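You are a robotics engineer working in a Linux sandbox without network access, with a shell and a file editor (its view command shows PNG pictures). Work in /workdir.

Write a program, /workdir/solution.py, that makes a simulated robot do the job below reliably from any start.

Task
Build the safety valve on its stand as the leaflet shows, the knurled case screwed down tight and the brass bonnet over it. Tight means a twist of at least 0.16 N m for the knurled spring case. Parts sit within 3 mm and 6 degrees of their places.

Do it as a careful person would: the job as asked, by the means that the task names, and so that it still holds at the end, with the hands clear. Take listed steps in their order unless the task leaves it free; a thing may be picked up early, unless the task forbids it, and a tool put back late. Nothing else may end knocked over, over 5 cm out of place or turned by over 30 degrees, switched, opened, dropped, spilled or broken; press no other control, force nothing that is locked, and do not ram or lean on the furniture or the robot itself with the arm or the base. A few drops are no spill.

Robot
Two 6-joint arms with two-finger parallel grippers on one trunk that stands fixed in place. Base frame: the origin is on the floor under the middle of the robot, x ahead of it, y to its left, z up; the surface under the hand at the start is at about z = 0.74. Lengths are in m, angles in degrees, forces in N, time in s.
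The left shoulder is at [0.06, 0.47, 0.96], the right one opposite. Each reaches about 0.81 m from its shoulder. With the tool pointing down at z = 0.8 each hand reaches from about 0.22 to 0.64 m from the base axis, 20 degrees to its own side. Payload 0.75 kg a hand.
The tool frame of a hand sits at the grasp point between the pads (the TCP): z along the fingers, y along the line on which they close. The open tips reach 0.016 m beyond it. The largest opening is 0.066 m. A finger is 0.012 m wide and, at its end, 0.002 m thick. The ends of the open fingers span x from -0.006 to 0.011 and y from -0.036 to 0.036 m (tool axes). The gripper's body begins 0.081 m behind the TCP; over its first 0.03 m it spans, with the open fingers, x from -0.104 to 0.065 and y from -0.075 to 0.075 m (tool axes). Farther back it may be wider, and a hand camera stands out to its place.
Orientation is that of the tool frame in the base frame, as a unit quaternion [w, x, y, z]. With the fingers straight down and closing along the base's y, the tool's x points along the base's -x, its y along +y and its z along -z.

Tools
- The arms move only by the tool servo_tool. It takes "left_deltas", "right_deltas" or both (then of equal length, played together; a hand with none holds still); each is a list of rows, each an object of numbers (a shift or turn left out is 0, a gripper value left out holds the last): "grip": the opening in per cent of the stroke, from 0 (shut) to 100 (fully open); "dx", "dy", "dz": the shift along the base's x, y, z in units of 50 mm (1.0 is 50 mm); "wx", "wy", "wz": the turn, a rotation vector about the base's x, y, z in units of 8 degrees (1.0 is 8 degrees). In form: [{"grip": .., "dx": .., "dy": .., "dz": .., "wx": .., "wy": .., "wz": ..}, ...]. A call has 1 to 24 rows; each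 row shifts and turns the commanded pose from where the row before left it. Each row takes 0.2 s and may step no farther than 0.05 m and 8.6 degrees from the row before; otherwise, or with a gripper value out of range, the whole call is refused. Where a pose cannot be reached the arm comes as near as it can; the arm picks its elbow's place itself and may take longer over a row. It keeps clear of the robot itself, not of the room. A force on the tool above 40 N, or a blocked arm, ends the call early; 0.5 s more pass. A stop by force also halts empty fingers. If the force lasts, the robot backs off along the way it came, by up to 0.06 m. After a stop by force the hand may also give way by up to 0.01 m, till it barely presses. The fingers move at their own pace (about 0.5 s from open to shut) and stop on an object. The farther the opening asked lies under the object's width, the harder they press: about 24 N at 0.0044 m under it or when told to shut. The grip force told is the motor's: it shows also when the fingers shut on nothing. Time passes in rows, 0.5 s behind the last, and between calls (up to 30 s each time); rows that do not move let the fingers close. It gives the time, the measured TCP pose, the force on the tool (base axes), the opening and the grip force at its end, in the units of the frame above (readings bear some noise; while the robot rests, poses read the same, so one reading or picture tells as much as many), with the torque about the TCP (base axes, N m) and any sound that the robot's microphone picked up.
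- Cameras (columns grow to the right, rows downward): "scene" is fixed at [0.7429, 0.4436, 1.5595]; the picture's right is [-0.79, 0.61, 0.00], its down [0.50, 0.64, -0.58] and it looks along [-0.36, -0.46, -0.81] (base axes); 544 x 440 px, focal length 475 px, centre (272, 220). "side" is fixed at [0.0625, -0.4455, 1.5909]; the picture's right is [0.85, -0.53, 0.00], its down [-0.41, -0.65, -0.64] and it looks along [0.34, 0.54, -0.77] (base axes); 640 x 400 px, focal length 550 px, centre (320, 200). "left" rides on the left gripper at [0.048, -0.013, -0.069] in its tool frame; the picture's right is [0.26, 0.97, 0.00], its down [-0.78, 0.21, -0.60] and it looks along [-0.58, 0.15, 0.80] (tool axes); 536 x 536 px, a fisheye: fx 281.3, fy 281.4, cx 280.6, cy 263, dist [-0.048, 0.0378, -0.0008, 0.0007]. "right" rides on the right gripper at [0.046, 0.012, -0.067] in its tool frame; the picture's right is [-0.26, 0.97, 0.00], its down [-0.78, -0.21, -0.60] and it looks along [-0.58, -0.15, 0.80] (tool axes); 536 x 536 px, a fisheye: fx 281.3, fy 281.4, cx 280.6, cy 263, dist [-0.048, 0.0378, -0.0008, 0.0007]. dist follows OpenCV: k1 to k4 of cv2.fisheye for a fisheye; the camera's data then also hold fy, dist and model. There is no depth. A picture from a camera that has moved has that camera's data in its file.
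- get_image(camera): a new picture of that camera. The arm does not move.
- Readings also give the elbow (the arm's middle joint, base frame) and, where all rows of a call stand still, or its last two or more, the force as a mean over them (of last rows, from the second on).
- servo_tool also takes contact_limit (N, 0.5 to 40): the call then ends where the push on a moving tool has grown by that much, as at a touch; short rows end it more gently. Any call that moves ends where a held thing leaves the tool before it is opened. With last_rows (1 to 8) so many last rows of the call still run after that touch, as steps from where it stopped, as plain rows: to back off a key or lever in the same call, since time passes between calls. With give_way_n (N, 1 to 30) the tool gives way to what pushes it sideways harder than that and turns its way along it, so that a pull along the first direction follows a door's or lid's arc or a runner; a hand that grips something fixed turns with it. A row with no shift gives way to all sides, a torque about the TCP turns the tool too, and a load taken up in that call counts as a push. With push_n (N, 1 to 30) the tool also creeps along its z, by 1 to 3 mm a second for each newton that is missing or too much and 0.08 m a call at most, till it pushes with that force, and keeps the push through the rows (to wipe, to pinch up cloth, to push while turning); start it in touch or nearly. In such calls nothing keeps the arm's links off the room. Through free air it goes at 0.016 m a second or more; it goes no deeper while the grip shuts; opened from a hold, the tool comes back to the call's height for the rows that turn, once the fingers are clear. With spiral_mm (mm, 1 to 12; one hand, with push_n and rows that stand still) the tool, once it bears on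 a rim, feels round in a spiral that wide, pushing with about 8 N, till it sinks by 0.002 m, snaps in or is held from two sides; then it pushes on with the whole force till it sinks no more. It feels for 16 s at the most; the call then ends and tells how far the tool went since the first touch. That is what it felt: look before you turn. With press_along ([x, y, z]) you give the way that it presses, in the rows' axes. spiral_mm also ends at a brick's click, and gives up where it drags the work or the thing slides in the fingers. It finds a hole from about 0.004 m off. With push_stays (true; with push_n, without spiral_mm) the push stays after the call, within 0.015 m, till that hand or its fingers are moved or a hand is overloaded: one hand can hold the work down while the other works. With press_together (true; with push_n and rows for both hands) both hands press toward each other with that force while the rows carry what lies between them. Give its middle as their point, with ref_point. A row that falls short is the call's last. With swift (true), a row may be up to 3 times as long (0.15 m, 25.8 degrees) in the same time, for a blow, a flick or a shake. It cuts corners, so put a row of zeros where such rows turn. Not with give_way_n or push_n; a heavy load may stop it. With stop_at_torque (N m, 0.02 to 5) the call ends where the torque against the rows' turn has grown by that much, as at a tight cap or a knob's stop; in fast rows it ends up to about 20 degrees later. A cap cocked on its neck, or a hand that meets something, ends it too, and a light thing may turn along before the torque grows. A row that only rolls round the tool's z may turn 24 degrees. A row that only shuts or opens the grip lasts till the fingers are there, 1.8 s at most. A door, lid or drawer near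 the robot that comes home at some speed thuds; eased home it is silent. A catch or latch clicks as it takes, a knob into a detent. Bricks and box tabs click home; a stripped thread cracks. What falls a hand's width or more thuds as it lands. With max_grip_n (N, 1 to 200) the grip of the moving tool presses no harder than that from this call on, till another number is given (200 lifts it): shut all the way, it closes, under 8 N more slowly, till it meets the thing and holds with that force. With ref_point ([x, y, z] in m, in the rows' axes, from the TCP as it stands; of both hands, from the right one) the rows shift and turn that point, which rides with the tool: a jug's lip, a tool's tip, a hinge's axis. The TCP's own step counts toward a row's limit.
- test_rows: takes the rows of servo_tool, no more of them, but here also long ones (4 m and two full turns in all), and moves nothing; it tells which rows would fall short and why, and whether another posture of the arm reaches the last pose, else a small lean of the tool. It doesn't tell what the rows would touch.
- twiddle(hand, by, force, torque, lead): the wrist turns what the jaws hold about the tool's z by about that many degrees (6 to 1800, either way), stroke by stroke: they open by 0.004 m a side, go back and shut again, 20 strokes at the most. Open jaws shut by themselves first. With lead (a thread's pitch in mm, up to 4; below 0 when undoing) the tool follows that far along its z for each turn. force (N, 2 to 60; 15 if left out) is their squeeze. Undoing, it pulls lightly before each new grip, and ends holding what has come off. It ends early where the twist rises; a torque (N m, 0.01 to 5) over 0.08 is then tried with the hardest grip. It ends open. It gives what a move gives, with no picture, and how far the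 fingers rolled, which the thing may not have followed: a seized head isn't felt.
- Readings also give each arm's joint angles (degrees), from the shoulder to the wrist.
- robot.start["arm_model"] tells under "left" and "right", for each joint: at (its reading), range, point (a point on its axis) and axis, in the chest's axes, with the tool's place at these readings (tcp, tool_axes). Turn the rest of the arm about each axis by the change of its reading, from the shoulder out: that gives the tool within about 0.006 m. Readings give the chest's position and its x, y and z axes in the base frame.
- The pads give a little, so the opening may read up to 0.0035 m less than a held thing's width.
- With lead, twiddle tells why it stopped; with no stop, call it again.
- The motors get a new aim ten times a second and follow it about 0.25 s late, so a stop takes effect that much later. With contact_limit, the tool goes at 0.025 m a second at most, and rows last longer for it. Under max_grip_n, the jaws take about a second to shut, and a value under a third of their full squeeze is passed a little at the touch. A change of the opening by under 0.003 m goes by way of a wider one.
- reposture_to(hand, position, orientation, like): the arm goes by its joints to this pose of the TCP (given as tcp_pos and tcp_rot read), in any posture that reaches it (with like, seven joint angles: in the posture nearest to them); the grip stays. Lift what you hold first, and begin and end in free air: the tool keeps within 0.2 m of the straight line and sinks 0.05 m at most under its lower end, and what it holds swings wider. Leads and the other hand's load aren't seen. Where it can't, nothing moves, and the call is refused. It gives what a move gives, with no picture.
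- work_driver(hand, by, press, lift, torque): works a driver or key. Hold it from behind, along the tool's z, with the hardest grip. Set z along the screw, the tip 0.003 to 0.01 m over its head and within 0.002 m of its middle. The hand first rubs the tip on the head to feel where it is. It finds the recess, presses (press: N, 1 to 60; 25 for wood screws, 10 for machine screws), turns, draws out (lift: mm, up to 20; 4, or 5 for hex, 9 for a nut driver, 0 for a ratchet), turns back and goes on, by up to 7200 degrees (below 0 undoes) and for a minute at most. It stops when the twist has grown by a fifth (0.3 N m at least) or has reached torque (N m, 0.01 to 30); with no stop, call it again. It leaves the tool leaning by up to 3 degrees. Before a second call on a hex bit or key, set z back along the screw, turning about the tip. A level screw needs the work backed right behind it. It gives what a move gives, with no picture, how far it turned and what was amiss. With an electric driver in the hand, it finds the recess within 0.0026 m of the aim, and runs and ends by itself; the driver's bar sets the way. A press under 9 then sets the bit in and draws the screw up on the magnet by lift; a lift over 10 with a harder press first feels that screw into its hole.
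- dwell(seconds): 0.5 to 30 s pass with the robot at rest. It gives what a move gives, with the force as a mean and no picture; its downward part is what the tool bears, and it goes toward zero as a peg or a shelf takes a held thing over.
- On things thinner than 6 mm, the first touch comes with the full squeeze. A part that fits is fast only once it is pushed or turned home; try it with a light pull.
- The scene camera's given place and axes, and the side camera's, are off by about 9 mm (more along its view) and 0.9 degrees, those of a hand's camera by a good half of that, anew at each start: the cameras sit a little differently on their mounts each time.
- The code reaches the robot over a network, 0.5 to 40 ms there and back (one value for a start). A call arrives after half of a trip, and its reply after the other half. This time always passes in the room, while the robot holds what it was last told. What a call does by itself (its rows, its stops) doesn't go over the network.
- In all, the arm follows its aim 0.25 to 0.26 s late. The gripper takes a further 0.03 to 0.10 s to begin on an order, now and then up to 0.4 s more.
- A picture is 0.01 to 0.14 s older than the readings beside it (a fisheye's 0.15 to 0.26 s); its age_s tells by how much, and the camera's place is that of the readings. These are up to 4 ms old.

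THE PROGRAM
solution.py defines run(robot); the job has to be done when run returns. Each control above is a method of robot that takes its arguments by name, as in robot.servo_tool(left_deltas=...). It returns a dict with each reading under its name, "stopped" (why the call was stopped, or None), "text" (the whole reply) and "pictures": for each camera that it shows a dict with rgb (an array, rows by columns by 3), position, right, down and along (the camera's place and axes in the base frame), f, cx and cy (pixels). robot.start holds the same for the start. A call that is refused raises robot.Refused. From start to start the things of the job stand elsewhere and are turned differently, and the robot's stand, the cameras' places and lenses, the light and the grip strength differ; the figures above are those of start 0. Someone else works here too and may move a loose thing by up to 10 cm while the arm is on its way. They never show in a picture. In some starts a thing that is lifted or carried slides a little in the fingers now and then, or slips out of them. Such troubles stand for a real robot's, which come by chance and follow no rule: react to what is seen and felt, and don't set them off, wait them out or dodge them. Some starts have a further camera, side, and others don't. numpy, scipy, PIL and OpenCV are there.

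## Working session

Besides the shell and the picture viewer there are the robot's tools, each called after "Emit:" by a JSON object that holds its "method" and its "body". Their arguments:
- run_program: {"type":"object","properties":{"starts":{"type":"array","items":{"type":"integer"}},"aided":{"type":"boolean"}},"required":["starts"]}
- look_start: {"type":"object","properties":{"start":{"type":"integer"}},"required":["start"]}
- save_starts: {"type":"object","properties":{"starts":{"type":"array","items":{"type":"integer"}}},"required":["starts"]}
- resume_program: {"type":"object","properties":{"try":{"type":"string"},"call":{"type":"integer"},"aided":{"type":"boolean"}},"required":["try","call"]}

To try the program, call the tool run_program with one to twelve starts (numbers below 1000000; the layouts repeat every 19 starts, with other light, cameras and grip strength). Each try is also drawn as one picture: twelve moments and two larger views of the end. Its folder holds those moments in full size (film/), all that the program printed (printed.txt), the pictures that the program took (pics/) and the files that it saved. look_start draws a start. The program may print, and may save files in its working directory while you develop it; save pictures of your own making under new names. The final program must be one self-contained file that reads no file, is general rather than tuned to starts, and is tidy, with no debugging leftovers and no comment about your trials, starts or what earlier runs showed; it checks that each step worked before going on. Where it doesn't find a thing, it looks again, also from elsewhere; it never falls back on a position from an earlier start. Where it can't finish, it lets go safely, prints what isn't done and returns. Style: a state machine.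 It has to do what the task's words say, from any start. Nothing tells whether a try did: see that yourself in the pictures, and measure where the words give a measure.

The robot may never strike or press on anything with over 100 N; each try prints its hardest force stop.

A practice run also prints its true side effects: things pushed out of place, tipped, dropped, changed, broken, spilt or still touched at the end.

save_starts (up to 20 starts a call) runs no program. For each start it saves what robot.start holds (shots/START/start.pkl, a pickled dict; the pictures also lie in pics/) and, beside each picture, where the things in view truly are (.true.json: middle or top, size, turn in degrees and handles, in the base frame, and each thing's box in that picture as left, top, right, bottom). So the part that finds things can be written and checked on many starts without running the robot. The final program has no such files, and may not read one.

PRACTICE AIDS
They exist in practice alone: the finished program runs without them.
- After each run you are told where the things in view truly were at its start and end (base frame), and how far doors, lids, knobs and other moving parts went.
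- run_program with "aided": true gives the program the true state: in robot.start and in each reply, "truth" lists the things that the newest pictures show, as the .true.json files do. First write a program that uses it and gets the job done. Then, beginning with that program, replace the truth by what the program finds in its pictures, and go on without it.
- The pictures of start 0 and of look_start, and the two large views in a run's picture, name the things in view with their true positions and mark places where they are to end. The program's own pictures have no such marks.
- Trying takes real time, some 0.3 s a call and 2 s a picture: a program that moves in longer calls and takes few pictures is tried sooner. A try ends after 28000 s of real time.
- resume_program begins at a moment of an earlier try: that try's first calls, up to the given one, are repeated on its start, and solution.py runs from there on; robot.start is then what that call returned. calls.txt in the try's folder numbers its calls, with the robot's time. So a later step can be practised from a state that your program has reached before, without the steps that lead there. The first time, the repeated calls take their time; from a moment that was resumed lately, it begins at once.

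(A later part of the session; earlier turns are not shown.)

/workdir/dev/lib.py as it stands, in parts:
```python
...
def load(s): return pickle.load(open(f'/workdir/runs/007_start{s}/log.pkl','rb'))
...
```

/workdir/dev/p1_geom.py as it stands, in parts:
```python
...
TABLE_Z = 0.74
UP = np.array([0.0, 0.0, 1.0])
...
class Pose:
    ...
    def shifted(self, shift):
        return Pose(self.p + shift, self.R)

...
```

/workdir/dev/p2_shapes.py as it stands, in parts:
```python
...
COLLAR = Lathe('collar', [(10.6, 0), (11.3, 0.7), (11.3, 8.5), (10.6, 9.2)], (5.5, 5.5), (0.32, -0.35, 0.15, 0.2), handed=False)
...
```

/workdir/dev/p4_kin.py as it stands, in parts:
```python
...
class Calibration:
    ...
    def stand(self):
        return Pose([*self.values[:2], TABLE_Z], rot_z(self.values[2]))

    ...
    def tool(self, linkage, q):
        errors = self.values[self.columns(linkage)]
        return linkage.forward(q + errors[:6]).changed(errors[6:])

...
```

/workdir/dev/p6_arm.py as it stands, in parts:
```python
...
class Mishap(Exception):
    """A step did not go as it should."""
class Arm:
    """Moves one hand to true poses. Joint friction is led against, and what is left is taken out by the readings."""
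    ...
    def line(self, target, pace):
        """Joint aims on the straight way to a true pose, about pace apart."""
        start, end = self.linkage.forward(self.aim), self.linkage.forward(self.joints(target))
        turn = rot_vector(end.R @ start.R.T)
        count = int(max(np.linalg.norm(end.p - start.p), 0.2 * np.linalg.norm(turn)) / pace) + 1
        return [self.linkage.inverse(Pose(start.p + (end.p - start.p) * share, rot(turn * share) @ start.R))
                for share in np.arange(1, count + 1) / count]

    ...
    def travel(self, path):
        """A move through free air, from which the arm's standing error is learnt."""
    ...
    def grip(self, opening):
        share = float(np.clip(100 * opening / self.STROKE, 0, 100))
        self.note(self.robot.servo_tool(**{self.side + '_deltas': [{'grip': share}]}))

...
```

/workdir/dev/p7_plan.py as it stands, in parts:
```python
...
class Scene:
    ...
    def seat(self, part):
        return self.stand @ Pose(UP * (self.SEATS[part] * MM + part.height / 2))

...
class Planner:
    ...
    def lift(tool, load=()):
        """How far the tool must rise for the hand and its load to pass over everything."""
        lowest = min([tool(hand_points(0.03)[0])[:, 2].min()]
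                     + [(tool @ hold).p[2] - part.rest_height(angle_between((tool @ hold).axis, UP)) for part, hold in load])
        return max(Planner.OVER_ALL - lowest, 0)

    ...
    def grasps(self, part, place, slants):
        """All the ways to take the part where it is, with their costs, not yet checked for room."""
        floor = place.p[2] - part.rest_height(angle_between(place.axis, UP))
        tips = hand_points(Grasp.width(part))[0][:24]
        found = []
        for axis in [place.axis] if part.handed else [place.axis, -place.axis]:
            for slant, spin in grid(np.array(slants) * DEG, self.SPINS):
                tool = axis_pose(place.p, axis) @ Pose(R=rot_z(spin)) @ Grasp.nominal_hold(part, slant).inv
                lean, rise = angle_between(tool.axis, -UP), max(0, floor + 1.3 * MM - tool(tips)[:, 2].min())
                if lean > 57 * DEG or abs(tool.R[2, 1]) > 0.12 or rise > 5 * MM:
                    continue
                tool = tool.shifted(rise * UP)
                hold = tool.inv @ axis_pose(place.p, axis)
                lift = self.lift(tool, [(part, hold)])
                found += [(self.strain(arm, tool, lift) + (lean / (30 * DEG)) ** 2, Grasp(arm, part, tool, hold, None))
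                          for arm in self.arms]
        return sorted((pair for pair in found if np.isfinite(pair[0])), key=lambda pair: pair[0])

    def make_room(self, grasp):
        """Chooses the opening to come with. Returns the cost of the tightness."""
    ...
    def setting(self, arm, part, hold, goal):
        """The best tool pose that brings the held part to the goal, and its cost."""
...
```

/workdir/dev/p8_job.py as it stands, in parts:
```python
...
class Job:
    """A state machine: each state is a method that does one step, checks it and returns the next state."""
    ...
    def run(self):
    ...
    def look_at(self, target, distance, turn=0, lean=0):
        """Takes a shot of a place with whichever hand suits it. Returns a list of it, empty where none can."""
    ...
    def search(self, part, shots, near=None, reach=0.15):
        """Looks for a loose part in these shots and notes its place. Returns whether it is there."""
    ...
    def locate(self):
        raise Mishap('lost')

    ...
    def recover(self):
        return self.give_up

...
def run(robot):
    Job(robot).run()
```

```bash
cd /workdir; cat dev/p8_job.py; cat dev/dbg.py dev/build.sh dev/lib.py dev/ds.py tmp/mont.py
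```

```text
# ---------------------------------------------------------------- the job

class Job:
    """A state machine: each state is a method that does one step, checks it and returns the next state."""
    SLANTS = (0, -10, 10, -20, 20, -30, 30, -40, 40, -45, 45, -50, 50, -55)
    ENTRIES = {SPINDLE: 36, SPRING: 96, COLLAR: 96, CASE: 96, BONNET: 96}
    PATIENCE = 25

    def __init__(self, robot):
        self.robot, self.scene = robot, Scene()
        self.arms = [Arm(robot, side, self.scene.calibration) for side in ('right', 'left')]
        self.planner = Planner(self.scene, self.arms)
        self.arm, self.load, self.sights = None, [], []
        self.built, self.tight, self.mishaps = [], False, 0
        self.part = self.grasp = self.goal = None

    def run(self):
        state = self.survey
        while state:
            try:
                state = state()
            except (Mishap, self.robot.Refused) as mishap:
                print(f'{state.__name__}: {mishap}')
                self.mishaps += 1
                state = None if state == self.give_up else self.recover if self.mishaps < self.PATIENCE else self.give_up

    # ---- moving and looking

    def park(self, arm):
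        outward = np.sign(arm.linkage.shoulder[1])
        arm.travel(self.planner.path(arm, Pose([0.3, 0.45 * outward, 1.0], rot_y(np.pi))))

    def go(self, arm, tool):
        """Brings a hand to a pose above everything, the other one being out of the way."""
        if self.arm not in (None, arm):
            self.park(self.arm)
        self.arm, arm.trim = arm, Pose()
        arm.travel(self.planner.path(arm, tool, self.load))

    def register(self, arm, view):
        """Fits the stand in a view and improves the calibration by it. Returns whether that worked."""
        calibration, arm.trim = self.scene.calibration, Pose()
        camera = arm.tool @ arm.mount
        in_hand = [(solid, arm.tool @ place) for solid, place in [(view.fingers, Pose())] + self.load]
        start, reaches = None, (6, 4, 3, 2, 2)
        if not calibration.knows(arm.linkage):
            rough = search_stand(Sight(view, camera, in_hand))
            start, reaches = camera.inv @ rough, (12, 10, 8, 6, 4, 3, 2, 2)
            if not calibration.sightings:
                calibration.values[:3] = *rough.p[:2], rot_vector(rough.R)[2]
        sight = Sight(view, Pose(), [(solid, camera.inv @ place) for solid, place in in_hand + self.scene.parts()])
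        expected, slopes, noise = calibration.expectation(arm.linkage, arm.q, arm.mount)
        fit = Fit(BENCH, [sight], expected, np.linalg.inv(slopes @ calibration.covariance @ slopes.T + noise), reaches, start)
        if fit.support < 0.45 or fit.count < (180 if start else 50):
            return False
        calibration.add(arm.linkage, arm.q, arm.mount, fit)
        expected, _, noise = calibration.expectation(arm.linkage, arm.q, arm.mount)
        seen = expected.changed(np.linalg.solve(fit.info + np.linalg.inv(noise), fit.info @ expected.change_to(fit.place)))
        arm.trim = self.scene.stand @ seen.inv @ arm.mount.inv @ arm.tool.inv
        return True

    def look(self):
        self.view = self.arm.picture()
        self.register(self.arm, self.view)
        return self.view, self.arm.tool, self.arm.mount

    def sight(self, shot, part=None):
        """A shot as a sight of one part, with the fingers and all other things as what may hide it."""
        view, tool, mount = shot
        return Sight(view, tool @ mount, [(view.fingers, tool), (BENCH, self.scene.stand)] + self.scene.parts(part))

    def look_at(self, target, distance, turn=0, lean=0):
        """Takes a shot of a place with whichever hand suits it. Returns a list of it, empty where none can."""
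        options = [(arm, self.planner.viewpoint(arm, target, distance, turn, lean)) for arm in self.arms]
        options = [(angle_between(tool.axis, -UP) + 0.3 * (arm is not self.arm), arm, tool) for arm, tool in options if tool]
        if not options:
            return []
        self.go(*min(options, key=lambda option: option[0])[1:])
        return [self.look()]

    def search(self, part, shots, near=None, reach=0.15):
        """Looks for a loose part in these shots and notes its place. Returns whether it is there."""
        spots = grid(np.arange(0.16, 0.68, 0.003), np.arange(-0.52, 0.48, 0.003), [TABLE_Z])
        if near is not None:
            spots = spots[np.linalg.norm((spots - near)[:, :2], axis=1) < reach]
        if self.scene.leaflet:
            spots = spots[LEAFLET.distance(self.scene.leaflet.inv(spots)) > 0]
        self.scene.places.pop(part, None)
        if not shots or not len(spots):
            return False
        search = PartSearch(part, [self.sight(shot, part) for shot in shots])
        fit, quality = search.on_table(self.scene.stand, spots, (0, part.lying_tilt))
        if quality < 0.75:
            others = (25, 48, 70) + (115, 180) * part.handed
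            fit, quality = max((fit, quality), search.on_table(self.scene.stand, spots, others), key=lambda pair: pair[1])
        print('search', part.name, round(quality, 2), fit and (fit.count, fit.place.p, fit.place.axis))
        if quality > search.GOOD:
            self.scene.places[part] = fit.place
        return quality > search.GOOD

    # ---- states

    def survey(self):
        """Calibrates each camera on its fingers and each arm on the stand, and finds the leaflet and the parts."""
        for arm in self.arms:
            view = View(self.robot.start['pictures'][arm.side], arm.opening)
            nominal = arm.tool.inv @ view.camera
            arm.mount = find_mount([view], nominal)
            self.register(arm, view)
        for arm in self.arms[::-1]:
            self.park(arm)
        taken = []
        for arm in self.arms:
            outward = np.sign(arm.linkage.shoulder[1])
            for shift, distance, turn, lean in (((-0.03, 0.05), 0.2, -40, 0), ((-0.02, 0), 0.13, 20, 0), ((0, 0), 0.15, -10, 28),
                                                ((-0.04, 0.02), 0.13, -85, 5), ((0.02, 0.2), 0.2, 0, 5)):
                tool = self.planner.viewpoint(arm, self.scene.stand.p + [shift[0], shift[1] * outward, 0], distance, -turn * outward, lean)
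                if tool:
                    self.go(arm, tool)
                    taken.append((self.look()[0], arm, arm.q))
        shots = [(view, self.scene.calibration.tool(arm.linkage, q), arm.mount) for view, arm, q in taken]
        self.scene.leaflet = search_leaflet([self.sight(shot) for shot in shots])
        for part in PARTS[::-1]:
            self.search(part, shots)
        return self.choose

    def choose(self):
        if CASE in self.built and not self.tight:
            return self.tighten
        if len(self.built) == len(PARTS):
            return self.finish
        self.part = PARTS[len(self.built)]
        return self.plan if self.part in self.scene.places else self.locate

    def locate(self):
        raise Mishap('lost')

    def plan(self):
        self.goal = self.scene.seat(self.part)
        cost, self.grasp = self.planner.transfer(self.part, self.scene.places[self.part], self.goal, self.SLANTS)
        if not self.grasp:
            raise Mishap('no grasp')
        print('plan', self.part.name, self.grasp.arm.side, round(cost, 2), self.grasp.hold.axis, self.grasp.opening, self.grasp.arm.joints(self.grasp.tool) / DEG)
        return self.approach

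    def refit(self, shots):
        """Measures the present part anew where it should be, and shifts the grasp with it."""
        old = self.scene.places[self.part]
        search = PartSearch(self.part, [self.sight(shot, self.part) for shot in shots])
        fit = search.at_rest(self.scene.stand, old, (8, 6, 4, 3, 2, 2))
        print('refit', round(search.quality(fit), 2), fit.count, (fit.place.p - old.p) * 1e3, angle_between(old.axis, fit.place.axis) / DEG)
        if search.quality(fit) < search.GOOD:
            del self.scene.places[self.part]
            raise Mishap(f'the {self.part.name} is not where it was')
        self.scene.places[self.part] = fit.place
        self.grasp.tool = Pose(fit.place.p, rot_between(old.axis, fit.place.axis)) @ Pose(-old.p) @ self.grasp.tool

    def approach(self):
        """Comes over the part, looks again, and lowers the open fingers round it."""
        arm, grasp = self.grasp.arm, self.grasp
        lift = self.planner.lift(grasp.tool)
        self.go(arm, grasp.tool.shifted(lift * UP))
        self.refit([self.look()])
        arm.grip(grasp.opening)
        over = max(0, self.scene.places[self.part].p[2] + self.part.rest_height(np.pi - angle_between(self.scene.places[self.part].axis, UP)) - grasp.tool(UP * Fingers.TIP_Z)[2]) + 0.012
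        arm.lower(grasp.tool, UP * 0.01, [h for h in (over + 0.025, over) if h < lift])
        self.refit([self.look()])
        arm.centre(grasp.tool.shifted(over * UP), UP * 0.01, 1.0 * MM)
        short = arm.lower(grasp.tool, UP * 0.01, (0.006, 0))
        print('short', short * 1e3, (arm.tool.p - grasp.tool.p) * 1e3)
        if short > 3 * MM:
            raise Mishap('the fingers met something on their way down')
        arm.centre(grasp.tool, UP * 0.01)
        return self.take

    def take(self):
        arm, part = self.arm, self.part
        hold = arm.tool.inv @ self.grasp.tool @ self.grasp.hold
        print('hold', hold.p * 1e3, hold.axis)
        arm.grip(0)
        print('width', arm.opening, Grasp.width(part))
        del self.scene.places[part]
        self.load = [(part, axis_pose(hold.p * [1, 0, 1], unit(hold.axis * [1, 0, 1])))]
        return self.carry

    def measure_hold(self):
        (part, hold), (view, _, mount) = self.load[0], self.look()
        search = PartSearch(part, [Sight(view, mount, [(view.fingers, Pose())])])
        to_tool = Pose(R=hold.R).adjoint()
        prior = to_tool.T @ stiffness(np.array([2, 0.4, 2]) * MM, np.array([0.7, 4, 0.7]) * DEG) @ to_tool
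        fit = Fit(part, search.sights, hold, prior)
        print('measure_hold', round(search.quality(fit), 2), fit.count, round(fit.support, 2), (fit.place.p - hold.p) * 1e3, (fit.place.axis - hold.axis) / DEG)
        self.load = [(part, fit.place)]

    def carry(self):
        arm, (part, hold) = self.arm, self.load[0]
        self.target = self.planner.setting(arm, part, hold, self.goal)[1]
        self.go(arm, self.target.shifted(self.planner.lift(self.target, self.load) * UP))
        self.measure_hold()
        return self.insert

    def insert(self):
        arm, (part, hold) = self.arm, self.load[0]
        self.goal = self.scene.seat(part)
        R = rot_between(self.target.R @ hold.axis, UP) @ self.target.R
        target, foot = Pose(self.goal.p - R @ hold.p, R), hold(-UP * part.height / 2)
        entry = (self.ENTRIES[part] - Scene.SEATS[part]) * MM
        arm.lower(target, foot, [entry + h for h in (0.03, 0.009, 0.004) if entry + h < self.planner.lift(target, self.load) - 0.003])
        ok = arm.centre(target.shifted((entry + 0.004) * UP), foot)
        print('centred', ok, (arm.tool(foot) - target(foot)) * 1e3, arm.nudge / DEG)
        for h in np.arange(entry - 0.008, 0.004, -0.014):
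            short = arm.lower(target, foot, [h], h > 0.016)
            print('  down', round(h * 1e3), (arm.tool(foot) - target(foot)) * 1e3, arm.reply[arm.side + '_wrist_force'])
            if short > h + 0.004:
                break
        else:
            short = arm.lower(target, foot, [-0.003], False)
        print('  seated', (arm.tool(foot) - target(foot)) * 1e3, arm.reply[arm.side + '_wrist_force'], arm.reply['stopped'])
        self.scene.places[part] = self.goal.shifted(short * UP)
        arm.grip(Grasp.width(part) + 0.018)
        self.load = []
        return self.inspect

    def inspect(self):
        part = self.part
        self.arm.travel(self.arm.line(self.arm.tool.shifted(self.planner.lift(self.arm.tool) * UP), 0.012))
        self.arm.grip(Arm.STROKE)
        seat = self.scene.seat(part)
        shots = self.look_at(seat.p, 0.09, 0, 22)
        search = PartSearch(part, [self.sight(shot, part) for shot in shots])
        fit = Fit(part, search.sights, self.scene.places[part], stiffness(np.array([0.7, 0.7, 4]) * MM, 2 * DEG))
        print('inspect', part.name, round(search.quality(fit), 2), fit.count, round(fit.support, 2), (fit.place.p - seat.p) * 1e3, fit.place.axis / DEG)
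        self.scene.places[part] = fit.place
        if part not in self.built:
            self.built.append(part)
        return self.choose

    def tighten(self):
        place = self.scene.places[CASE]
        place = Pose([*self.scene.stand.p[:2], place.p[2]])
        cost, grasp = self.planner.grasps(CASE, place, (0,))[0]
        arm = grasp.arm
        self.go(arm, grasp.tool.shifted(self.planner.lift(grasp.tool) * UP))
        self.look()
        arm.grip(0.056)
        arm.lower(grasp.tool, UP * 0.01, (0.02, 0.006, 0))
        arm.centre(grasp.tool, UP * 0.01)
        for _ in range(6):
            reply = arm.note(self.robot.twiddle(hand=arm.side, by=360, force=15, torque=0.25, lead=1.5))
            print(reply['text'].split('chest axes')[1], arm.tool.p - grasp.tool.p, arm.opening, reply['stopped'])
            if reply['stopped']:
                break
        arm.forget_command()
        arm.grip(0.06)
        self.tight = True
        return self.inspect

    def recover(self):
        return self.give_up

    def give_up(self):
        print('not done:', ', '.join(part.name for part in PARTS if part not in self.built))

    def finish(self):
        self.park(self.arm)


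def run(robot):
    Job(robot).run()


import pickle as _pk, time as _tm
np.set_printoptions(precision=3, suppress=True, linewidth=170)
_run = run
class _Rec:
    def __init__(s, robot):
        s._r, s.start, s.Refused, s.log = robot, robot.start, robot.Refused, []
    def __getattr__(s, name):
        f = getattr(s._r, name)
        def call(**kw):
            r = f(**kw); s.log.append((name, kw, r))
            if r.get('stopped'): print('   [stopped', len(s.log), r['stopped'], ']')
            if name == 'get_image': print('   [pic', sum(n == 'get_image' for n, _, _ in s.log), 'call', len(s.log), ']')
            return r
        return call
def run(robot):
    rec = _Rec(robot); t = _tm.process_time()
    try:
        _run(rec)
    finally:
        print('cpu', _tm.process_time() - t)
        _pk.dump((dict(robot.start), rec.log), open('log.pkl', 'wb'))
#!/bin/sh
# usage: dev/build.sh [extra files appended after the modules]
cd /workdir; cat dev/p[0-9]*.py "$@" > solution.py; python3 -m py_compile solution.py; rm -rf __pycache__; wc -l solution.py
import glob,pickle,sys,time,json
for _f in sorted(glob.glob('/workdir/dev/p[0-9]*.py')): exec(compile(open(_f).read(),_f,'exec'))
np.set_printoptions(precision=2,suppress=True,linewidth=170)
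def load(s): return pickle.load(open(f'/workdir/runs/007_start{s}/log.pkl','rb'))
def read_pose(r,h):
    q=r[h+'_tcp_rot'];return Pose(r[h+'_tcp_pos'],Rotation.from_quat(list(q[1:])+[q[0]]).as_matrix())
def overlay(sight,items,sc=1.5,crop=None):
    v=sight.view
    im=cv2.resize(np.clip(v.image[...,::-1]*255,0,255).astype('u1'),None,fx=sc,fy=sc,interpolation=cv2.INTER_CUBIC)
    for body,place in items:
        place=sight.to_camera@place;P=place(body.outline(place.inv.p)[:,:3]);P=P[sight.sees(P)]
        for u in v.pixels(P): cv2.circle(im,tuple((((u+.5)*sc-.5)*16).astype(int)),10,(255,0,255),-1,cv2.LINE_AA,4)
    if crop is not None:
        c,r=crop;c=(np.array(c)*sc).astype(int)+r;im=cv2.copyMakeBorder(im,r,r,r,r,0)[max(0,c[1]-r):c[1]+r,max(0,c[0]-r):c[0]+r]
    return im
def tile(ims,cols,out='/workdir/tmp/a.png'):
    H=max(i.shape[0] for i in ims);W=max(i.shape[1] for i in ims);o=np.zeros(((len(ims)+cols-1)//cols*H,cols*W,3),'u1')
    for k,i in enumerate(ims): o[k//cols*H:k//cols*H+i.shape[0],k%cols*W:k%cols*W+i.shape[1]]=i
    cv2.imwrite(out,o)
exec(open('/workdir/dev/lib.py').read())
LK={h:Linkage(h) for h in('left','right')}
def views_of(s):
    L=load(s);out={}
    for h in('left','right'):
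        E=[e for e in L if e['h']==h];V=[]
        for e in E:
            v=View(e['pic'],e['r'][h+'_gripper_width']);v.read=read_pose(e['r'],h);v.r=e['r'];v.truth=e['truth'];v.q=LK[h].joints(e['r']);v.h=h;V.append(v)
        m=find_mount([V[0],V[12],V[13]],V[0].read.inv@V[0].camera)
        for v in V: v.mount=m;v.camera=v.read@m
        out[h]=V
    return out
def coarse(v,guess):
    G=np.stack(np.meshgrid(np.arange(-60,60,3.),np.arange(-60,60,3.),np.arange(-20,21,5.)),-1).reshape(-1,3)*MM
    place=v.camera.inv@Pose(guess);rows=BENCH.outline(place.inv.p)[::3]
    px,n=v.trace(rows,place);U=v.pixels(place(rows[:,:3]+G[:,None]))
    d=v.sample(U+3*n)-v.sample(U-3*n)
    sc=np.tanh((d*rows[:,6:]).sum(-1)/.1).mean(1)
    return Pose(guess+G[sc.argmax()])
def calibrated(s,verbose=False):
    VV=views_of(s);C=Calibration();C.values[:2]={2:(.360,.022),6:(.405,-.071),12:(.402,.024),16:(.405,.024)}[s]
    for h in VV:
        for i,v in enumerate(VV[h][:12]):
            e,S,N=C.expectation(LK[h],v.q,v.mount);cov=S@C.covariance@S.T+N;start=None
            if i==0: start=v.camera.inv@coarse(v,C.stand.p)
            f=Fit(BENCH,[Sight(v,Pose(),[(v.fingers,v.mount.inv)])],e,np.linalg.inv(cov),(10,8,6,4,3,2,2) if i<3 else (5,4,3,2,2),start)
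            if verbose: print(h,i,f.count,round(f.support,2),e.change_to(f.place)*np.r_[[1e3]*3,[1/DEG]*3])
            v.fit=f
            if f.support>.45 and f.count>60: C.add(LK[h],v.q,v.mount,f)
    for h in VV:
        for v in VV[h]:
            e,S,N=C.expectation(LK[h],v.q,v.mount)
            f=Fit(BENCH,[Sight(v,Pose(),[(v.fingers,v.mount.inv)])],e,np.linalg.inv(N),(3,2,2))
            v.camera=C.stand@(f.place if f.support>.45 else e).inv;v.tool=v.camera@v.mount.inv
    return C,VV

NAMES={'valve spindle':SPINDLE,'valve spring':SPRING,'spring collar':COLLAR,'knurled spring case':CASE,'brass bonnet':BONNET}
def rect_overlay(v,body,place,half,n=300,dots=True,cam=None):
    cam=cam or v.camera;c=place.p;d=unit(c-cam.p);x=unit(np.cross(d,UP));y=np.cross(d,x)
    g=np.linspace(-half,half,n);P=c+g[None,:,None]*x+g[:,None,None]*y
    im=np.clip(v.sample(v.pixels(cam.inv(P)))[...,::-1]*300,0,255).astype('u1').copy()
    if dots:
        Q=place(body.outline(place.inv(cam.p))[:,:3])-cam.p;Q=Q/(Q@d)[:,None]*np.linalg.norm(c-cam.p)
        for u in (np.c_[Q@x,Q@y]+half)/(2*half)*(n-1): cv2.circle(im,tuple((u*16).astype(int)),12,(255,0,255),-1,cv2.LINE_AA,4)
    return im
import sys,cv2,numpy as np
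# usage: mont.py out cols scale [crop=x0,y0,x1,y1] files...
out=sys.argv[1];cols=int(sys.argv[2]);sc=float(sys.argv[3]);fs=sys.argv[4:]
crop=None
if fs[0].startswith('crop='):
    crop=[int(v) for v in fs[0][5:].split(',')];fs=fs[1:]
ims=[]
for f in fs:
    im=cv2.imread(f)
    if crop: im=im[crop[1]:crop[3],crop[0]:crop[2]]
    im=cv2.resize(im,None,fx=sc,fy=sc,interpolation=cv2.INTER_CUBIC if sc>1 else cv2.INTER_AREA)
    cv2.putText(im,f.split('/')[-1][:-4],(3,14),0,.5,(0,255,255),1)
    ims.append(im)
H=max(i.shape[0] for i in ims);W=max(i.shape[1] for i in ims)
rows=(len(ims)+cols-1)//cols
o=np.zeros((rows*H,cols*W,3),np.uint8)
for k,i in enumerate(ims): o[k//cols*H:k//cols*H+i.shape[0],k%cols*W:k%cols*W+i.shape[1]]=i
cv2.imwrite(out,o)
```

View /workdir/start0/pics/000_scene.png

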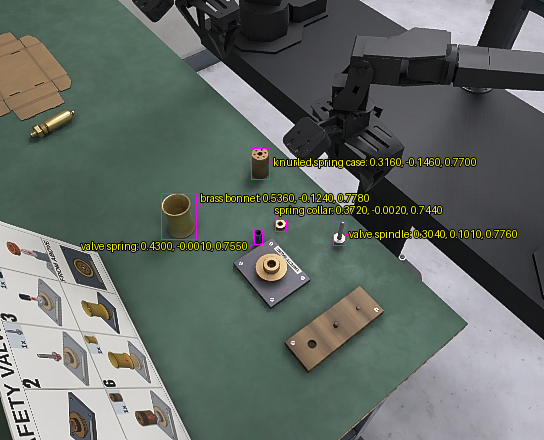

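```bash
cd /workdir; python3 - <<'E'
import re
s=open('dev/p8_job.py').read()
s=s.replace("""    def locate(self):
        raise Mishap('lost')
""","""    def locate(self):
        near = self.last.get(self.part, self.scene.stand.p) * [1, 1, 0] + TABLE_Z * UP
        shots = self.look_at(near, 0.19, 0, 0) + self.look_at(near, 0.17, 0, 25)
        if not self.search(self.part, shots, near):
            raise Mishap('lost')
        return self.plan
""")
s=s.replace("""    def recover(self):
        return self.give_up
""","""    def recover(self):
        if self.load or self.mishaps > 4:
            return self.give_up
        self.arm.travel(self.arm.line(self.arm.tool.shifted(self.planner.lift(self.arm.tool) * UP), 0.012))
        self.arm.grip(Arm.STROKE)
        return self.choose
""")
s=s.replace("""            del self.scene.places[self.part]
            raise Mishap(f'the {self.part.name} is not where it was')""","""            self.last[self.part] = self.scene.places.pop(self.part).p
            raise Mishap(f'the {self.part.name} is not where it was')""")
s=s.replace("self.part = self.grasp = self.goal = None","self.part = self.grasp = self.goal = None\n        self.last = {}")
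open('dev/p8_job.py','w').write(s)
E
dev/build.sh dev/dbg.py
```

```text
1375 solution.py
```

Emit:
{"method": "run_program", "body": {"starts": [0], "aided": true}}

```text
start 0: the program ran to its end; ended at 154 s after 93 calls; force stops 0; side effects: none; picture: runs/011_start0/film.png
truly, at the start (base frame, m): valve spindle middle [0.304, 0.101, 0.776], turned 124.0 degrees; valve spring middle [0.43, -0.001, 0.755], turned 18.0 degrees; spring collar middle [0.372, -0.002, 0.744], turned -132.0 degrees; brass bonnet middle [0.536, -0.124, 0.778], turned -58.0 degrees; knurled spring case middle [0.316, -0.146, 0.77], turned 35.0 degrees
truly, at the end (base frame, m): valve spindle middle [0.455, 0.075, 0.8], turned 145.0 degrees; valve spring middle [0.456, 0.075, 0.796], turned 45.0 degrees; spring collar middle [0.372, -0.002, 0.744], turned -132.0 degrees; brass bonnet middle [0.536, -0.124, 0.778], turned -58.0 degrees; knurled spring case middle [0.316, -0.146, 0.77], turned 35.0 degrees; safety valve leaflet middle [0.816, 0.033, 0.873], turned -95.0 degrees; steam whistle middle [0.625, -0.565, 0.754], turned -82.0 degrees; card box left front ear middle [0.541, -0.713, 0.741], turned to 0.0 degrees (shut 90.0, open 0.0)
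truly, parts that move: card box left front ear turns from 90 (shut) to 0 (open) degrees: 0 at the start, 0 to 0 on the way, 0 at the end
   [pic 1 call 5 ]
   [pic 2 call 8 ]
   [pic 3 call 11 ]
   [pic 4 call 14 ]
   [pic 5 call 17 ]
   [pic 6 call 21 ]
   [pic 7 call 24 ]
   [pic 8 call 27 ]
   [pic 9 call 30 ]
   [pic 10 call 33 ]
search bonnet 0.84 (753, array([ 0.524, -0.126,  0.778]), array([-0.003,  0.001,  1.   ]))
search spring case 0.94 (218, array([ 0.304, -0.145,  0.77 ]), array([-0.001,  0.   ,  1.   ]))
search collar 0.86 (584, array([ 0.361, -0.003,  0.744]), array([-0.,  0.,  1.]))
search spring 0.84 (483, array([ 0.419, -0.002,  0.755]), array([-0., -0.,  1.]))
search spindle 0.82 (418, array([0.294, 0.101, 0.776]), array([-0.001, -0.001,  1.   ]))
plan spindle left 0.26 [-0.174 -0.    -0.985] 0.027000000000000003 [-56.651  27.433 106.629  -2.92   33.735   9.432]
   [pic 11 call 36 ]
refit 0.92 75 [-0.306 -0.221 -0.003] 0.09960453073848068
   [pic 12 call 41 ]
refit 0.88 79 [-0.124  0.094 -0.01 ] 0.021790966036620393
short 0.31628460195443076 [-0.076  0.392  0.313]
hold [ 3.414  0.077 17.264] [-0.175 -0.009 -0.984]
width 0.0078 0.009000000000000001
   [pic 13 call 47 ]
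measure_hold 0.9 37 0.9 [-0.282  0.052 -0.311] [-0.904 -0.118  0.168]
centred True [ 0.342  0.426 15.789] [-0.23   0.196  0.   ]
  seated [ 0.303 -1.408  0.353] [-1.5, 1.3, 5.0] None
   [pic 14 call 57 ]
inspect spindle 0.8 83 0.8 [-0.083 -0.515 -0.091] [-0.575  0.433 57.291]
plan spring left 0.6 [-0.174 -0.    -0.985] 0.0342 [-51.239  56.575  54.608  -4.508  57.022  20.57 ]
   [pic 15 call 60 ]
refit 0.9 58 [ 0.183 -0.071  0.23 ] 0.031947002134456635
   [pic 16 call 65 ]
refit 0.95 58 [-0.172 -0.058 -0.109] 0.025493025440252712
short 0.0748207575944626 [0.405 0.198 0.068]
hold [ 3.372 -0.516 14.988] [-0.177  0.004 -0.984]
width 0.0159 0.0162
   [pic 17 call 72 ]
measure_hold 0.92 44 0.92 [-0.084 -0.021 -0.51 ] [ 0.426  0.197 -0.075]
centred True [-0.474 -0.268 60.207] [0.025 0.038 0.   ]
  down 47 [-0.109 -0.638 47.865] [0.6, -0.8, 1.5]
  down 33 [-0.903  0.269 33.33 ] [1.0, -0.3, 1.0]
  down 19 [-0.698  0.145 19.899] [1.0, -0.3, 0.5]
  down 5 [1.149 0.615 3.983] [0.6, -1.2, -0.2]
  seated [ 1.346  0.286 -0.173] [-1.6, 2.5, 6.4] None
   [pic 18 call 85 ]
inspect spring 0.08 53 0.92 [0.822 0.417 0.412] [-0.112  0.222 57.295]
plan: no grasp
plan: no grasp
plan: no grasp
plan: no grasp
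plan: no grasp
not done: collar, spring case, bonnet
cpu 33.860299436999995
```

```bash
cd /workdir; cat > dev/replay.py <<'E'
exec(open('/workdir/dev/lib.py').read())
class End(BaseException): pass
class Fake:
    class Refused(Exception): pass
    def __init__(s,run,upto=10**9):
        s.start,s.log=pickle.load(open(glob.glob(f'/workdir/runs/{run}*/log.pkl')[0],'rb'));s.i=0;s.upto=min(upto,len(s.log))
    def __getattr__(s,name):
        def call(**kw):
            if s.i>=s.upto or s.log[s.i][0]!=name: raise End(f'{s.i} {name}')
            s.i+=1
            return s.log[s.i-1][2]
        return call
def replay(run,upto=10**9):
    job=Job(Fake(run,upto))
    try: job.run()
    except End as e: print('replay ended',e)
    return job
E
cat > tmp/t20.py <<'E'
exec(open('/workdir/dev/replay.py').read())
job=replay('011_start0',86)
P=job.planner;S=job.scene
G=P.grasps(COLLAR,S.places[COLLAR],job.SLANTS)
print(len(G))
for c,g in G[:30]:
    print(round(c,2),g.arm.side,g.hold.axis,P.setting(g.arm,COLLAR,g.hold,S.seat(COLLAR))[0],P.make_room(g),g.tool.p)
E
python3 tmp/t20.py | tail -32
```

```text
replay ended 86 servo_tool
352
0.11 right [-0.17 -0.   -0.98] inf inf [ 0.36 -0.    0.76]
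0.11 left [-0.17  0.   -0.98] 0.14809464675978118 inf [ 0.36 -0.    0.76]
0.11 left [-0.17  0.   -0.98] 0.14809464995304938 inf [ 0.36 -0.    0.76]
0.12 right [-0.17 -0.   -0.98] inf inf [ 0.36 -0.    0.76]
0.12 right [-0.17 -0.   -0.98] inf inf [ 0.36 -0.    0.76]
0.13 left [-0.17  0.   -0.98] 0.14809464405281453 inf [ 0.36 -0.    0.76]
0.13 left [-0.17  0.   -0.98] 0.1480946534143401 inf [ 0.36 -0.    0.76]
0.14 right [-0.17 -0.   -0.98] inf inf [ 0.36 -0.    0.76]
0.15 right [-0.17 -0.   -0.98] inf inf [ 0.36 -0.    0.76]
0.16 left [-0.17  0.   -0.98] 0.14809464201737177 inf [ 0.36 -0.    0.76]
0.16 left [-0.17 -0.   -0.98] 0.14809465665763805 inf [ 0.36 -0.    0.76]
0.17 right [-0.17  0.   -0.98] inf inf [ 0.36 -0.    0.76]
0.19 right [-0.17 -0.   -0.98] inf inf [ 0.36 -0.    0.76]
0.2 right [ 0. -0. -1.] inf inf [ 0.36 -0.    0.76]
0.2 right [ 0. -0. -1.] inf inf [ 0.36 -0.    0.76]
0.2 right [ 0. -0. -1.] inf inf [ 0.36 -0.    0.76]
0.2 right [ 0. -0. -1.] inf inf [ 0.36 -0.    0.76]
0.21 left [-0.17  0.   -0.98] 0.14809464079279588 inf [ 0.36 -0.    0.76]
0.21 right [ 0. -0. -1.] inf inf [ 0.36 -0.    0.76]
0.22 right [ 0.  0. -1.] inf inf [ 0.36 -0.    0.76]
0.22 left [-0.17 -0.   -0.98] 0.14809465971510222 inf [ 0.36 -0.    0.76]
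0.22 right [-0.17 -0.   -0.98] inf inf [ 0.36 -0.    0.76]
0.23 right [ 0. -0. -1.] inf inf [ 0.36 -0.    0.76]
0.24 right [ 0. -0. -1.] inf inf [ 0.36 -0.    0.76]
0.24 right [-0.17 -0.   -0.98] inf inf [ 0.36 -0.    0.76]
0.25 right [ 0. -0. -1.] inf inf [ 0.36 -0.    0.76]
0.27 right [ 0. -0. -1.] inf inf [ 0.36 -0.    0.76]
0.29 right [ 0. -0. -1.] inf inf [ 0.36 -0.    0.76]
0.3 left [-0.17  0.   -0.98] 0.14809464046288537 inf [ 0.36 -0.    0.76]
0.3 right [-0.17 -0.   -0.98] inf inf [ 0.36 -0.    0.76]
```

```bash
cd /workdir; sed -i 's/        floor = place.p\[2\] - part.rest_height(angle_between(place.axis, UP))/        floor = TABLE_Z + BENCH.floor(self.scene.stand.inv(place.p))/' dev/p7_plan.py; python3 tmp/t20.py | tail -30 | head -5; dev/build.sh dev/dbg.py
```

```text
0.11 right [-0.17 -0.   -0.98] inf 0.0 [ 0.36 -0.    0.76]
0.11 left [-0.17  0.   -0.98] 0.14809038862453935 0.0 [ 0.36 -0.    0.76]
0.11 left [-0.17  0.   -0.98] 0.14809039217727493 0.0 [ 0.36 -0.    0.76]
0.12 right [-0.17 -0.   -0.98] inf 0.0 [ 0.36 -0.    0.76]
0.12 right [-0.17 -0.   -0.98] inf 0.0 [ 0.36 -0.    0.76]
1375 solution.py
```

Emit:
{"method": "run_program", "body": {"starts": [2], "aided": true}}

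```text
start 2: the program ran to its end; ended at 206 s after 138 calls; force stops 0; side effects: none; picture: runs/012_start2/film.png
truly, at the start (base frame, m): valve spindle middle [0.356, -0.128, 0.776], turned -156.0 degrees; valve spring middle [0.491, -0.042, 0.755], turned -53.0 degrees; spring collar middle [0.485, 0.242, 0.744], turned 150.0 degrees; brass bonnet middle [0.48, -0.132, 0.778], turned -129.0 degrees; knurled spring case middle [0.502, 0.011, 0.77], turned 95.0 degrees; safety valve leaflet middle [0.71, 0.056, 0.873], turned -97.0 degrees
truly, at the end (base frame, m): valve spindle middle [0.355, 0.025, 0.8], turned -148.0 degrees; valve spring middle [0.354, 0.024, 0.796], turned -40.0 degrees; spring collar middle [0.485, 0.242, 0.744], turned 150.0 degrees; brass bonnet middle [0.48, -0.132, 0.778], turned -129.0 degrees; knurled spring case middle [0.502, 0.011, 0.77], turned 95.0 degrees; safety valve leaflet middle [0.71, 0.056, 0.873], turned -97.0 degrees
truly, parts that move: card box left inner wall turns from 90 (shut) to 0 (open) degrees: 0 at the start, 0 to 0 on the way, 0 at the end; card box left front ear turns from 90 (shut) to 0 (open) degrees: 0 at the start, 0 to 0 on the way, 0 at the end; card box left wall top turns from 90 (shut) to 0 (open) degrees: 0 at the start, 0 to 0 on the way, 0 at the end
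[pic 10 call 33 ]
search bonnet 0.86 (875, array([ 0.479, -0.136,  0.779]), array([-0.   ,  0.001,  1.   ]))
search spring case 0.93 (895, array([0.502, 0.007, 0.77 ]), array([-0.   ,  0.001,  1.   ]))
search collar 0.31 (100, array([0.323, 0.324, 0.751]), array([0.013, 0.968, 0.252]))
search spring 0.86 (322, array([ 0.491, -0.046,  0.755]), array([-0.   , -0.001,  1.   ]))
search spindle 0.83 (484, array([ 0.355, -0.131,  0.776]), array([-0.,  0.,  1.]))
plan spindle right 0.3 [-0.174 -0.    -0.985] 0.027000000000000003 [ 49.442  28.721 104.199   0.307  35.654  -4.195]
   [pic 11 call 37 ]
refit 0.9 79 [ 0.171  0.047 -0.056] 0.019968531611306854
   [pic 12 call 42 ]
refit 0.89 78 [-0.129 -0.305  0.028] 0.019943599619591586
short -1.3632363678603987 [-0.488 -0.839 -1.35 ]
hold [ 3.642 -0.456 16.749] [-0.173  0.008 -0.985]
width 0.0079 0.009000000000000001
   [pic 13 call 55 ]
measure_hold 0.82 42 0.82 [ 0.689 -0.059 -0.046] [-0.173  0.119  0.031]
centred True [-0.239 -0.157 15.23 ] [-0.168  0.157  0.   ]
  seated [-0.415 -0.973 -0.091] [-2.8, -3.2, 4.7] None
   [pic 14 call 70 ]
inspect spindle 0.84 86 0.93 [-0.271 -0.252  0.12 ] [ 0.133  0.111 57.296]
plan spring right 0.96 [-0.174  0.    -0.985] 0.0342 [45.018 58.691 50.368  0.026 59.49  -3.467]
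   [pic 15 call 73 ]
refit 0.9 58 [ 0.354  0.209 -0.019] 0.01842894994461923
   [pic 16 call 78 ]
refit 0.87 58 [ 0.033  0.104 -0.009] 0.019975411888022473
short 0.11402592466314143 [ 0.076 -0.589  0.097]
hold [ 3.164  0.559 15.052] [-0.183 -0.006 -0.983]
width 0.0157 0.0162
   [pic 17 call 84 ]
measure_hold 0.85 38 0.85 [-0.651  0.002  0.204] [ 3.088  0.144 -0.487]
centred True [-0.237 -0.136 60.369] [-0.031 -0.301  0.   ]
  down 47 [ 0.78   1.079 48.667] [0.1, 0.9, 1.4]
  down 33 [ 0.217 -0.16  33.344] [0.3, 0.6, 0.8]
  down 19 [ 0.237 -0.495 19.583] [-0.3, 0.6, 1.1]
  down 5 [-0.183 -1.048  4.322] [-1.3, -0.6, 2.0]
  seated [ 0.008 -0.709 -1.006] [-0.2, -0.8, 4.9] None
   [pic 18 call 100 ]
inspect spring 0.0 40 0.98 [-0.061 -0.308 -2.135] [-0.016 -0.013 57.296]
   [pic 19 call 103 ]
   [pic 20 call 106 ]
search collar 0.0 None
locate: lost
   [pic 21 call 111 ]
   [pic 22 call 114 ]
search collar 0.0 None
locate: lost
   [pic 23 call 119 ]
   [pic 24 call 122 ]
search collar 0.0 None
locate: lost
   [pic 25 call 127 ]
   [pic 26 call 130 ]
search collar 0.0 None
locate: lost
   [pic 27 call 135 ]
   [pic 28 call 138 ]
search collar 0.0 None
locate: lost
not done: collar, spring case, bonnet
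cpu 33.495617527
```

Emit:
{"method": "run_program", "body": {"starts": [0], "aided": true}}

```text
start 0: the program ran to its end; ended at 454 s after 198 calls; force stops 0; side effects: none; picture: runs/013_start0/film.png
truly, at the start (base frame, m): valve spindle middle [0.304, 0.101, 0.776], turned 124.0 degrees; valve spring middle [0.43, -0.001, 0.755], turned 18.0 degrees; spring collar middle [0.372, -0.002, 0.744], turned -132.0 degrees; brass bonnet middle [0.536, -0.124, 0.778], turned -58.0 degrees; knurled spring case middle [0.316, -0.146, 0.77], turned 35.0 degrees
truly, at the end (base frame, m): valve spindle middle [0.455, 0.075, 0.8], turned 147.0 degrees; valve spring middle [0.456, 0.076, 0.796], turned 48.0 degrees; spring collar middle [0.455, 0.076, 0.816], turned -122.0 degrees; brass bonnet middle [0.541, -0.11, 0.778], turned -47.0 degrees; knurled spring case middle [0.455, 0.075, 0.795], turned 39.0 degrees; safety valve leaflet middle [0.816, 0.033, 0.873], turned -95.0 degrees
truly, parts that move: card box left front ear turns from 90 (shut) to 0 (open) degrees: 0 at the start, 0 to 0 on the way, 0 at the end
35 [ 0.245  0.684 -0.398]
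hold [ 7.338  0.023 23.154] [-0.504  0.    -0.863]
width 0.0393 0.039799999999999995
   [pic 25 call 142 ]
measure_hold 0.94 128 0.94 [-1.095  0.046  0.102] [ 0.744 -0.287 -0.426]
centred True [-0.008  0.022 77.195] [ 0.16  -0.246  0.   ]
  down 65 [-0.551 -0.062 65.481] [0.0, -0.2, 0.0]
  down 51 [-1.712  0.133 50.909] [0.4, -0.3, -0.3]
  down 37 [ 0.736  1.486 36.613] [0.5, -0.9, -0.3]
  down 23 [-0.11  -0.413 22.568] [0.7, -0.7, -0.3]
  down 9 [ 0.292 -1.056 10.292] [0.1, 0.1, 0.8]
   [stopped 150 stopped in row 3 (left hand): the force on the tool changed by as much as was asked; the commanded pose now lies on the row's line, as far along as the tool got ]
  seated [ 0.521 -1.881  9.434] [-0.4, -0.8, 1.7] stopped in row 3 (left hand): the force on the tool changed by as much as was asked; the commanded pose now lies on the row's line, as far along as the tool got
   [pic 26 call 156 ]
inspect spring case 0.84 129 0.84 [-0.617  0.162  6.981] [ 0.224 -0.114 57.295]
   [pic 27 call 159 ]
: [[1.0, 0.0, 0.0], [0.0, 1.0, 0.0], [0.0, 0.0, 1.0]]
fingers rolled: 360.0
strokes: 5 [-0.001 -0.    -0.001] 0.0604 None
: [[1.0, 0.0, 0.0], [0.0, 1.0, 0.0], [0.0, 0.0, 1.0]]
fingers rolled: 360.0
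strokes: 4 [ 0.002 -0.     0.001] 0.0658 None
: [[1.0, 0.0, 0.0], [0.0, 1.0, 0.0], [0.0, 0.0, 1.0]]
fingers rolled: 360.0
strokes: 3 [-0.    -0.001  0.006] 0.0658 None
   [stopped 173 the twist at the wrist rose to the torque asked for ]
: [[1.0, 0.0, 0.0], [0.0, 1.0, 0.0], [0.0, 0.0, 1.0]]
fingers rolled: 359.0
strokes: 6
stopped: the twist at the wrist rose to the torque asked for [-0.002  0.001 -0.011] 0.0606 the twist at the wrist rose to the torque asked for
   [pic 28 call 179 ]
inspect spring case 0.87 125 0.87 [-0.458  0.065  0.896] [ 0.249 -0.018 57.295]
plan bonnet right 2.94 [-0.5    0.    -0.866] 0.06587766323024055 [ 42.359  41.247  82.715 -29.74   30.099  56.278]
   [pic 29 call 183 ]
refit 0.84 136 [ 0.726 -0.269  0.05 ] 0.06582992253230269
   [pic 30 call 188 ]
refit 0.83 143 [-0.462  0.062 -0.04 ] 0.06767119147689188
short 0.34924191060348164 [-1.296  0.393  0.317]
hold [11.374  0.26  24.383] [-0.51   0.002 -0.86 ]
width 0.0511 0.04787766323024055
   [stopped 198 stopped in row 9 (right hand): the held thing left the tool; the commanded pose is now the measured one ]
carry: the right arm was stopped: stopped in row 9 (right hand): the held thing left the tool; the commanded pose is now the measured one
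not done: bonnet
cpu 26.31402524
```

```bash
cd /workdir; ls runs/013_start0 runs/013_start0/film | head -40; head -c 3500 runs/013_start0/printed.txt | tail -c 2200; cat runs/013_start0/calls.txt | sed -n 160,200p | cut -c1-200
```

```text
runs/013_start0:
calls.txt
film
film.png
log.pkl
pics
printed.txt
solution.py

runs/013_start0/film:
00_0s.png
01_18s.png
02_36s.png
03_55s.png
04_92s.png
05_109s.png
06_136s.png
07_161s.png
08_189s.png
09_226s.png
10_367s.png
11_454s.png
.167  0.602] [-0.487  0.103 57.294]
plan spring left 0.61 [-0.174 -0.    -0.985] 0.0342 [-51.158  56.629  54.497  -4.759  57.181  22.087]
   [pic 15 call 60 ]
refit 0.93 58 [ 0.104 -0.034  0.214] 0.0389598827963194
   [pic 16 call 65 ]
refit 0.95 58 [-0.113 -0.159 -0.065] 0.02711013023130137
short 0.2884942463960982 [-0.933  0.152  0.277]
hold [ 2.933 -0.595 12.624] [-0.182  0.004 -0.983]
width 0.0156 0.0162
   [pic 17 call 76 ]
measure_hold 0.94 41 0.94 [ 0.409 -0.026 -0.231] [ 0.333  0.186 -0.06 ]
centred True [-0.457  0.442 58.114] [-0.269 -0.094  0.   ]
  down 47 [ 0.069 -0.693 47.812] [-0.1, -0.8, 1.2]
  down 33 [-0.157 -0.379 33.717] [0.9, -0.7, 1.4]
  down 19 [-0.288 -0.174 18.687] [1.0, -0.3, 0.7]
  down 5 [0.319 1.476 4.814] [0.0, -0.4, 1.7]
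  seated [ 0.982  0.831 -0.263] [-0.6, 0.1, 7.5] None
   [pic 18 call 95 ]
inspect spring 0.09 53 0.96 [ 0.853  0.776 -0.253] [ 0.272  0.075 57.295]
plan collar left 0.26 [-0.174 -0.    -0.985] 0.040600000000000004 [-57.239  50.575  69.274  -0.026  47.852  -3.871]
   [pic 19 call 98 ]
refit 0.87 59 [-0.319 -0.027  0.48 ] 0.016910306992396196
   [pic 20 call 103 ]
refit 0.81 59 [-0.096 -0.029  0.105] 0.013899346802476897
short -0.7436634331889902 [-0.065  0.241 -0.748]
hold [ 2.867 -0.089 13.223] [-0.176  0.001 -0.984]
width 0.0218 0.022600000000000002
   [pic 21 call 109 ]
measure_hold 0.73 47 0.73 [ 0.702 -0.152 -0.132] [ 1.594  0.044 -0.262]
centred True [-0.229 -0.052 28.722] [ 0.168 -0.305  0.   ]
  down 17 [ 0.705 -0.554 17.627] [0.8, -0.7, 1.3]
  seated [ 0.332 -0.072  0.03 ] [0.4, -0.6, 5.2] None
   [pic 22 call 121 ]
inspect collar 0.64 49 0.85 [-0.063  0.595 -0.056] [-0.909  0.66  57.285]
plan spring case left 2.73 [-0.5   -0.    -0.866] 0.0578 [-68.536  55.761  56.09    2.832  35.945  -7.576]
   [pic 23 call 124 ]
refit 0.93 132 [-0.516 -0.754 -0.057] 0.0503561701867132
   [pic 24 call 129 ]
refit 0.9 132 [-0.064  0.272 -0.352] 0.01891335494082714
short -0.37971437428996335 [ 0.245  0.684 -0.398]
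hold [ 7.338  0.023 23.154] [-0.504  0.    -0.863]
width 0.0393 0.039799999999999995
   [pic 25 call 142 ]
measure_hold 0.94 128 0.94 [-1.095  0.046  0.102] [ 0.744 -0.287 -0.426]
centred True [-0.008  0.022 77.19160 224.2 s servo_tool
161 225.9 s servo_tool
162 227.0 s servo_tool
163 228.0 s servo_tool
164 228.7 s servo_tool
165 229.5 s servo_tool
166 230.2 s servo_tool
167 230.9 s servo_tool
168 231.7 s servo_tool
169 232.4 s servo_tool
170 268.4 s twiddle
171 333.4 s twiddle
172 367.0 s twiddle
173 420.6 s twiddle
174 421.3 s servo_tool
175 422.8 s servo_tool
176 423.8 s servo_tool
177 427.9 s servo_tool
178 428.9 s dwell
179 429.0 s get_image
180 432.5 s servo_tool
181 436.1 s servo_tool
182 437.1 s dwell
183 437.2 s get_image
184 438.0 s servo_tool
185 439.4 s servo_tool
186 441.8 s servo_tool
187 442.8 s dwell
188 442.9 s get_image
189 444.9 s servo_tool
190 445.8 s servo_tool
191 446.6 s servo_tool
192 447.3 s servo_tool
193 448.0 s servo_tool
194 448.8 s servo_tool
195 449.5 s servo_tool
196 450.3 s servo_tool
197 451.9 s servo_tool
198 454.1 s servo_tool
```

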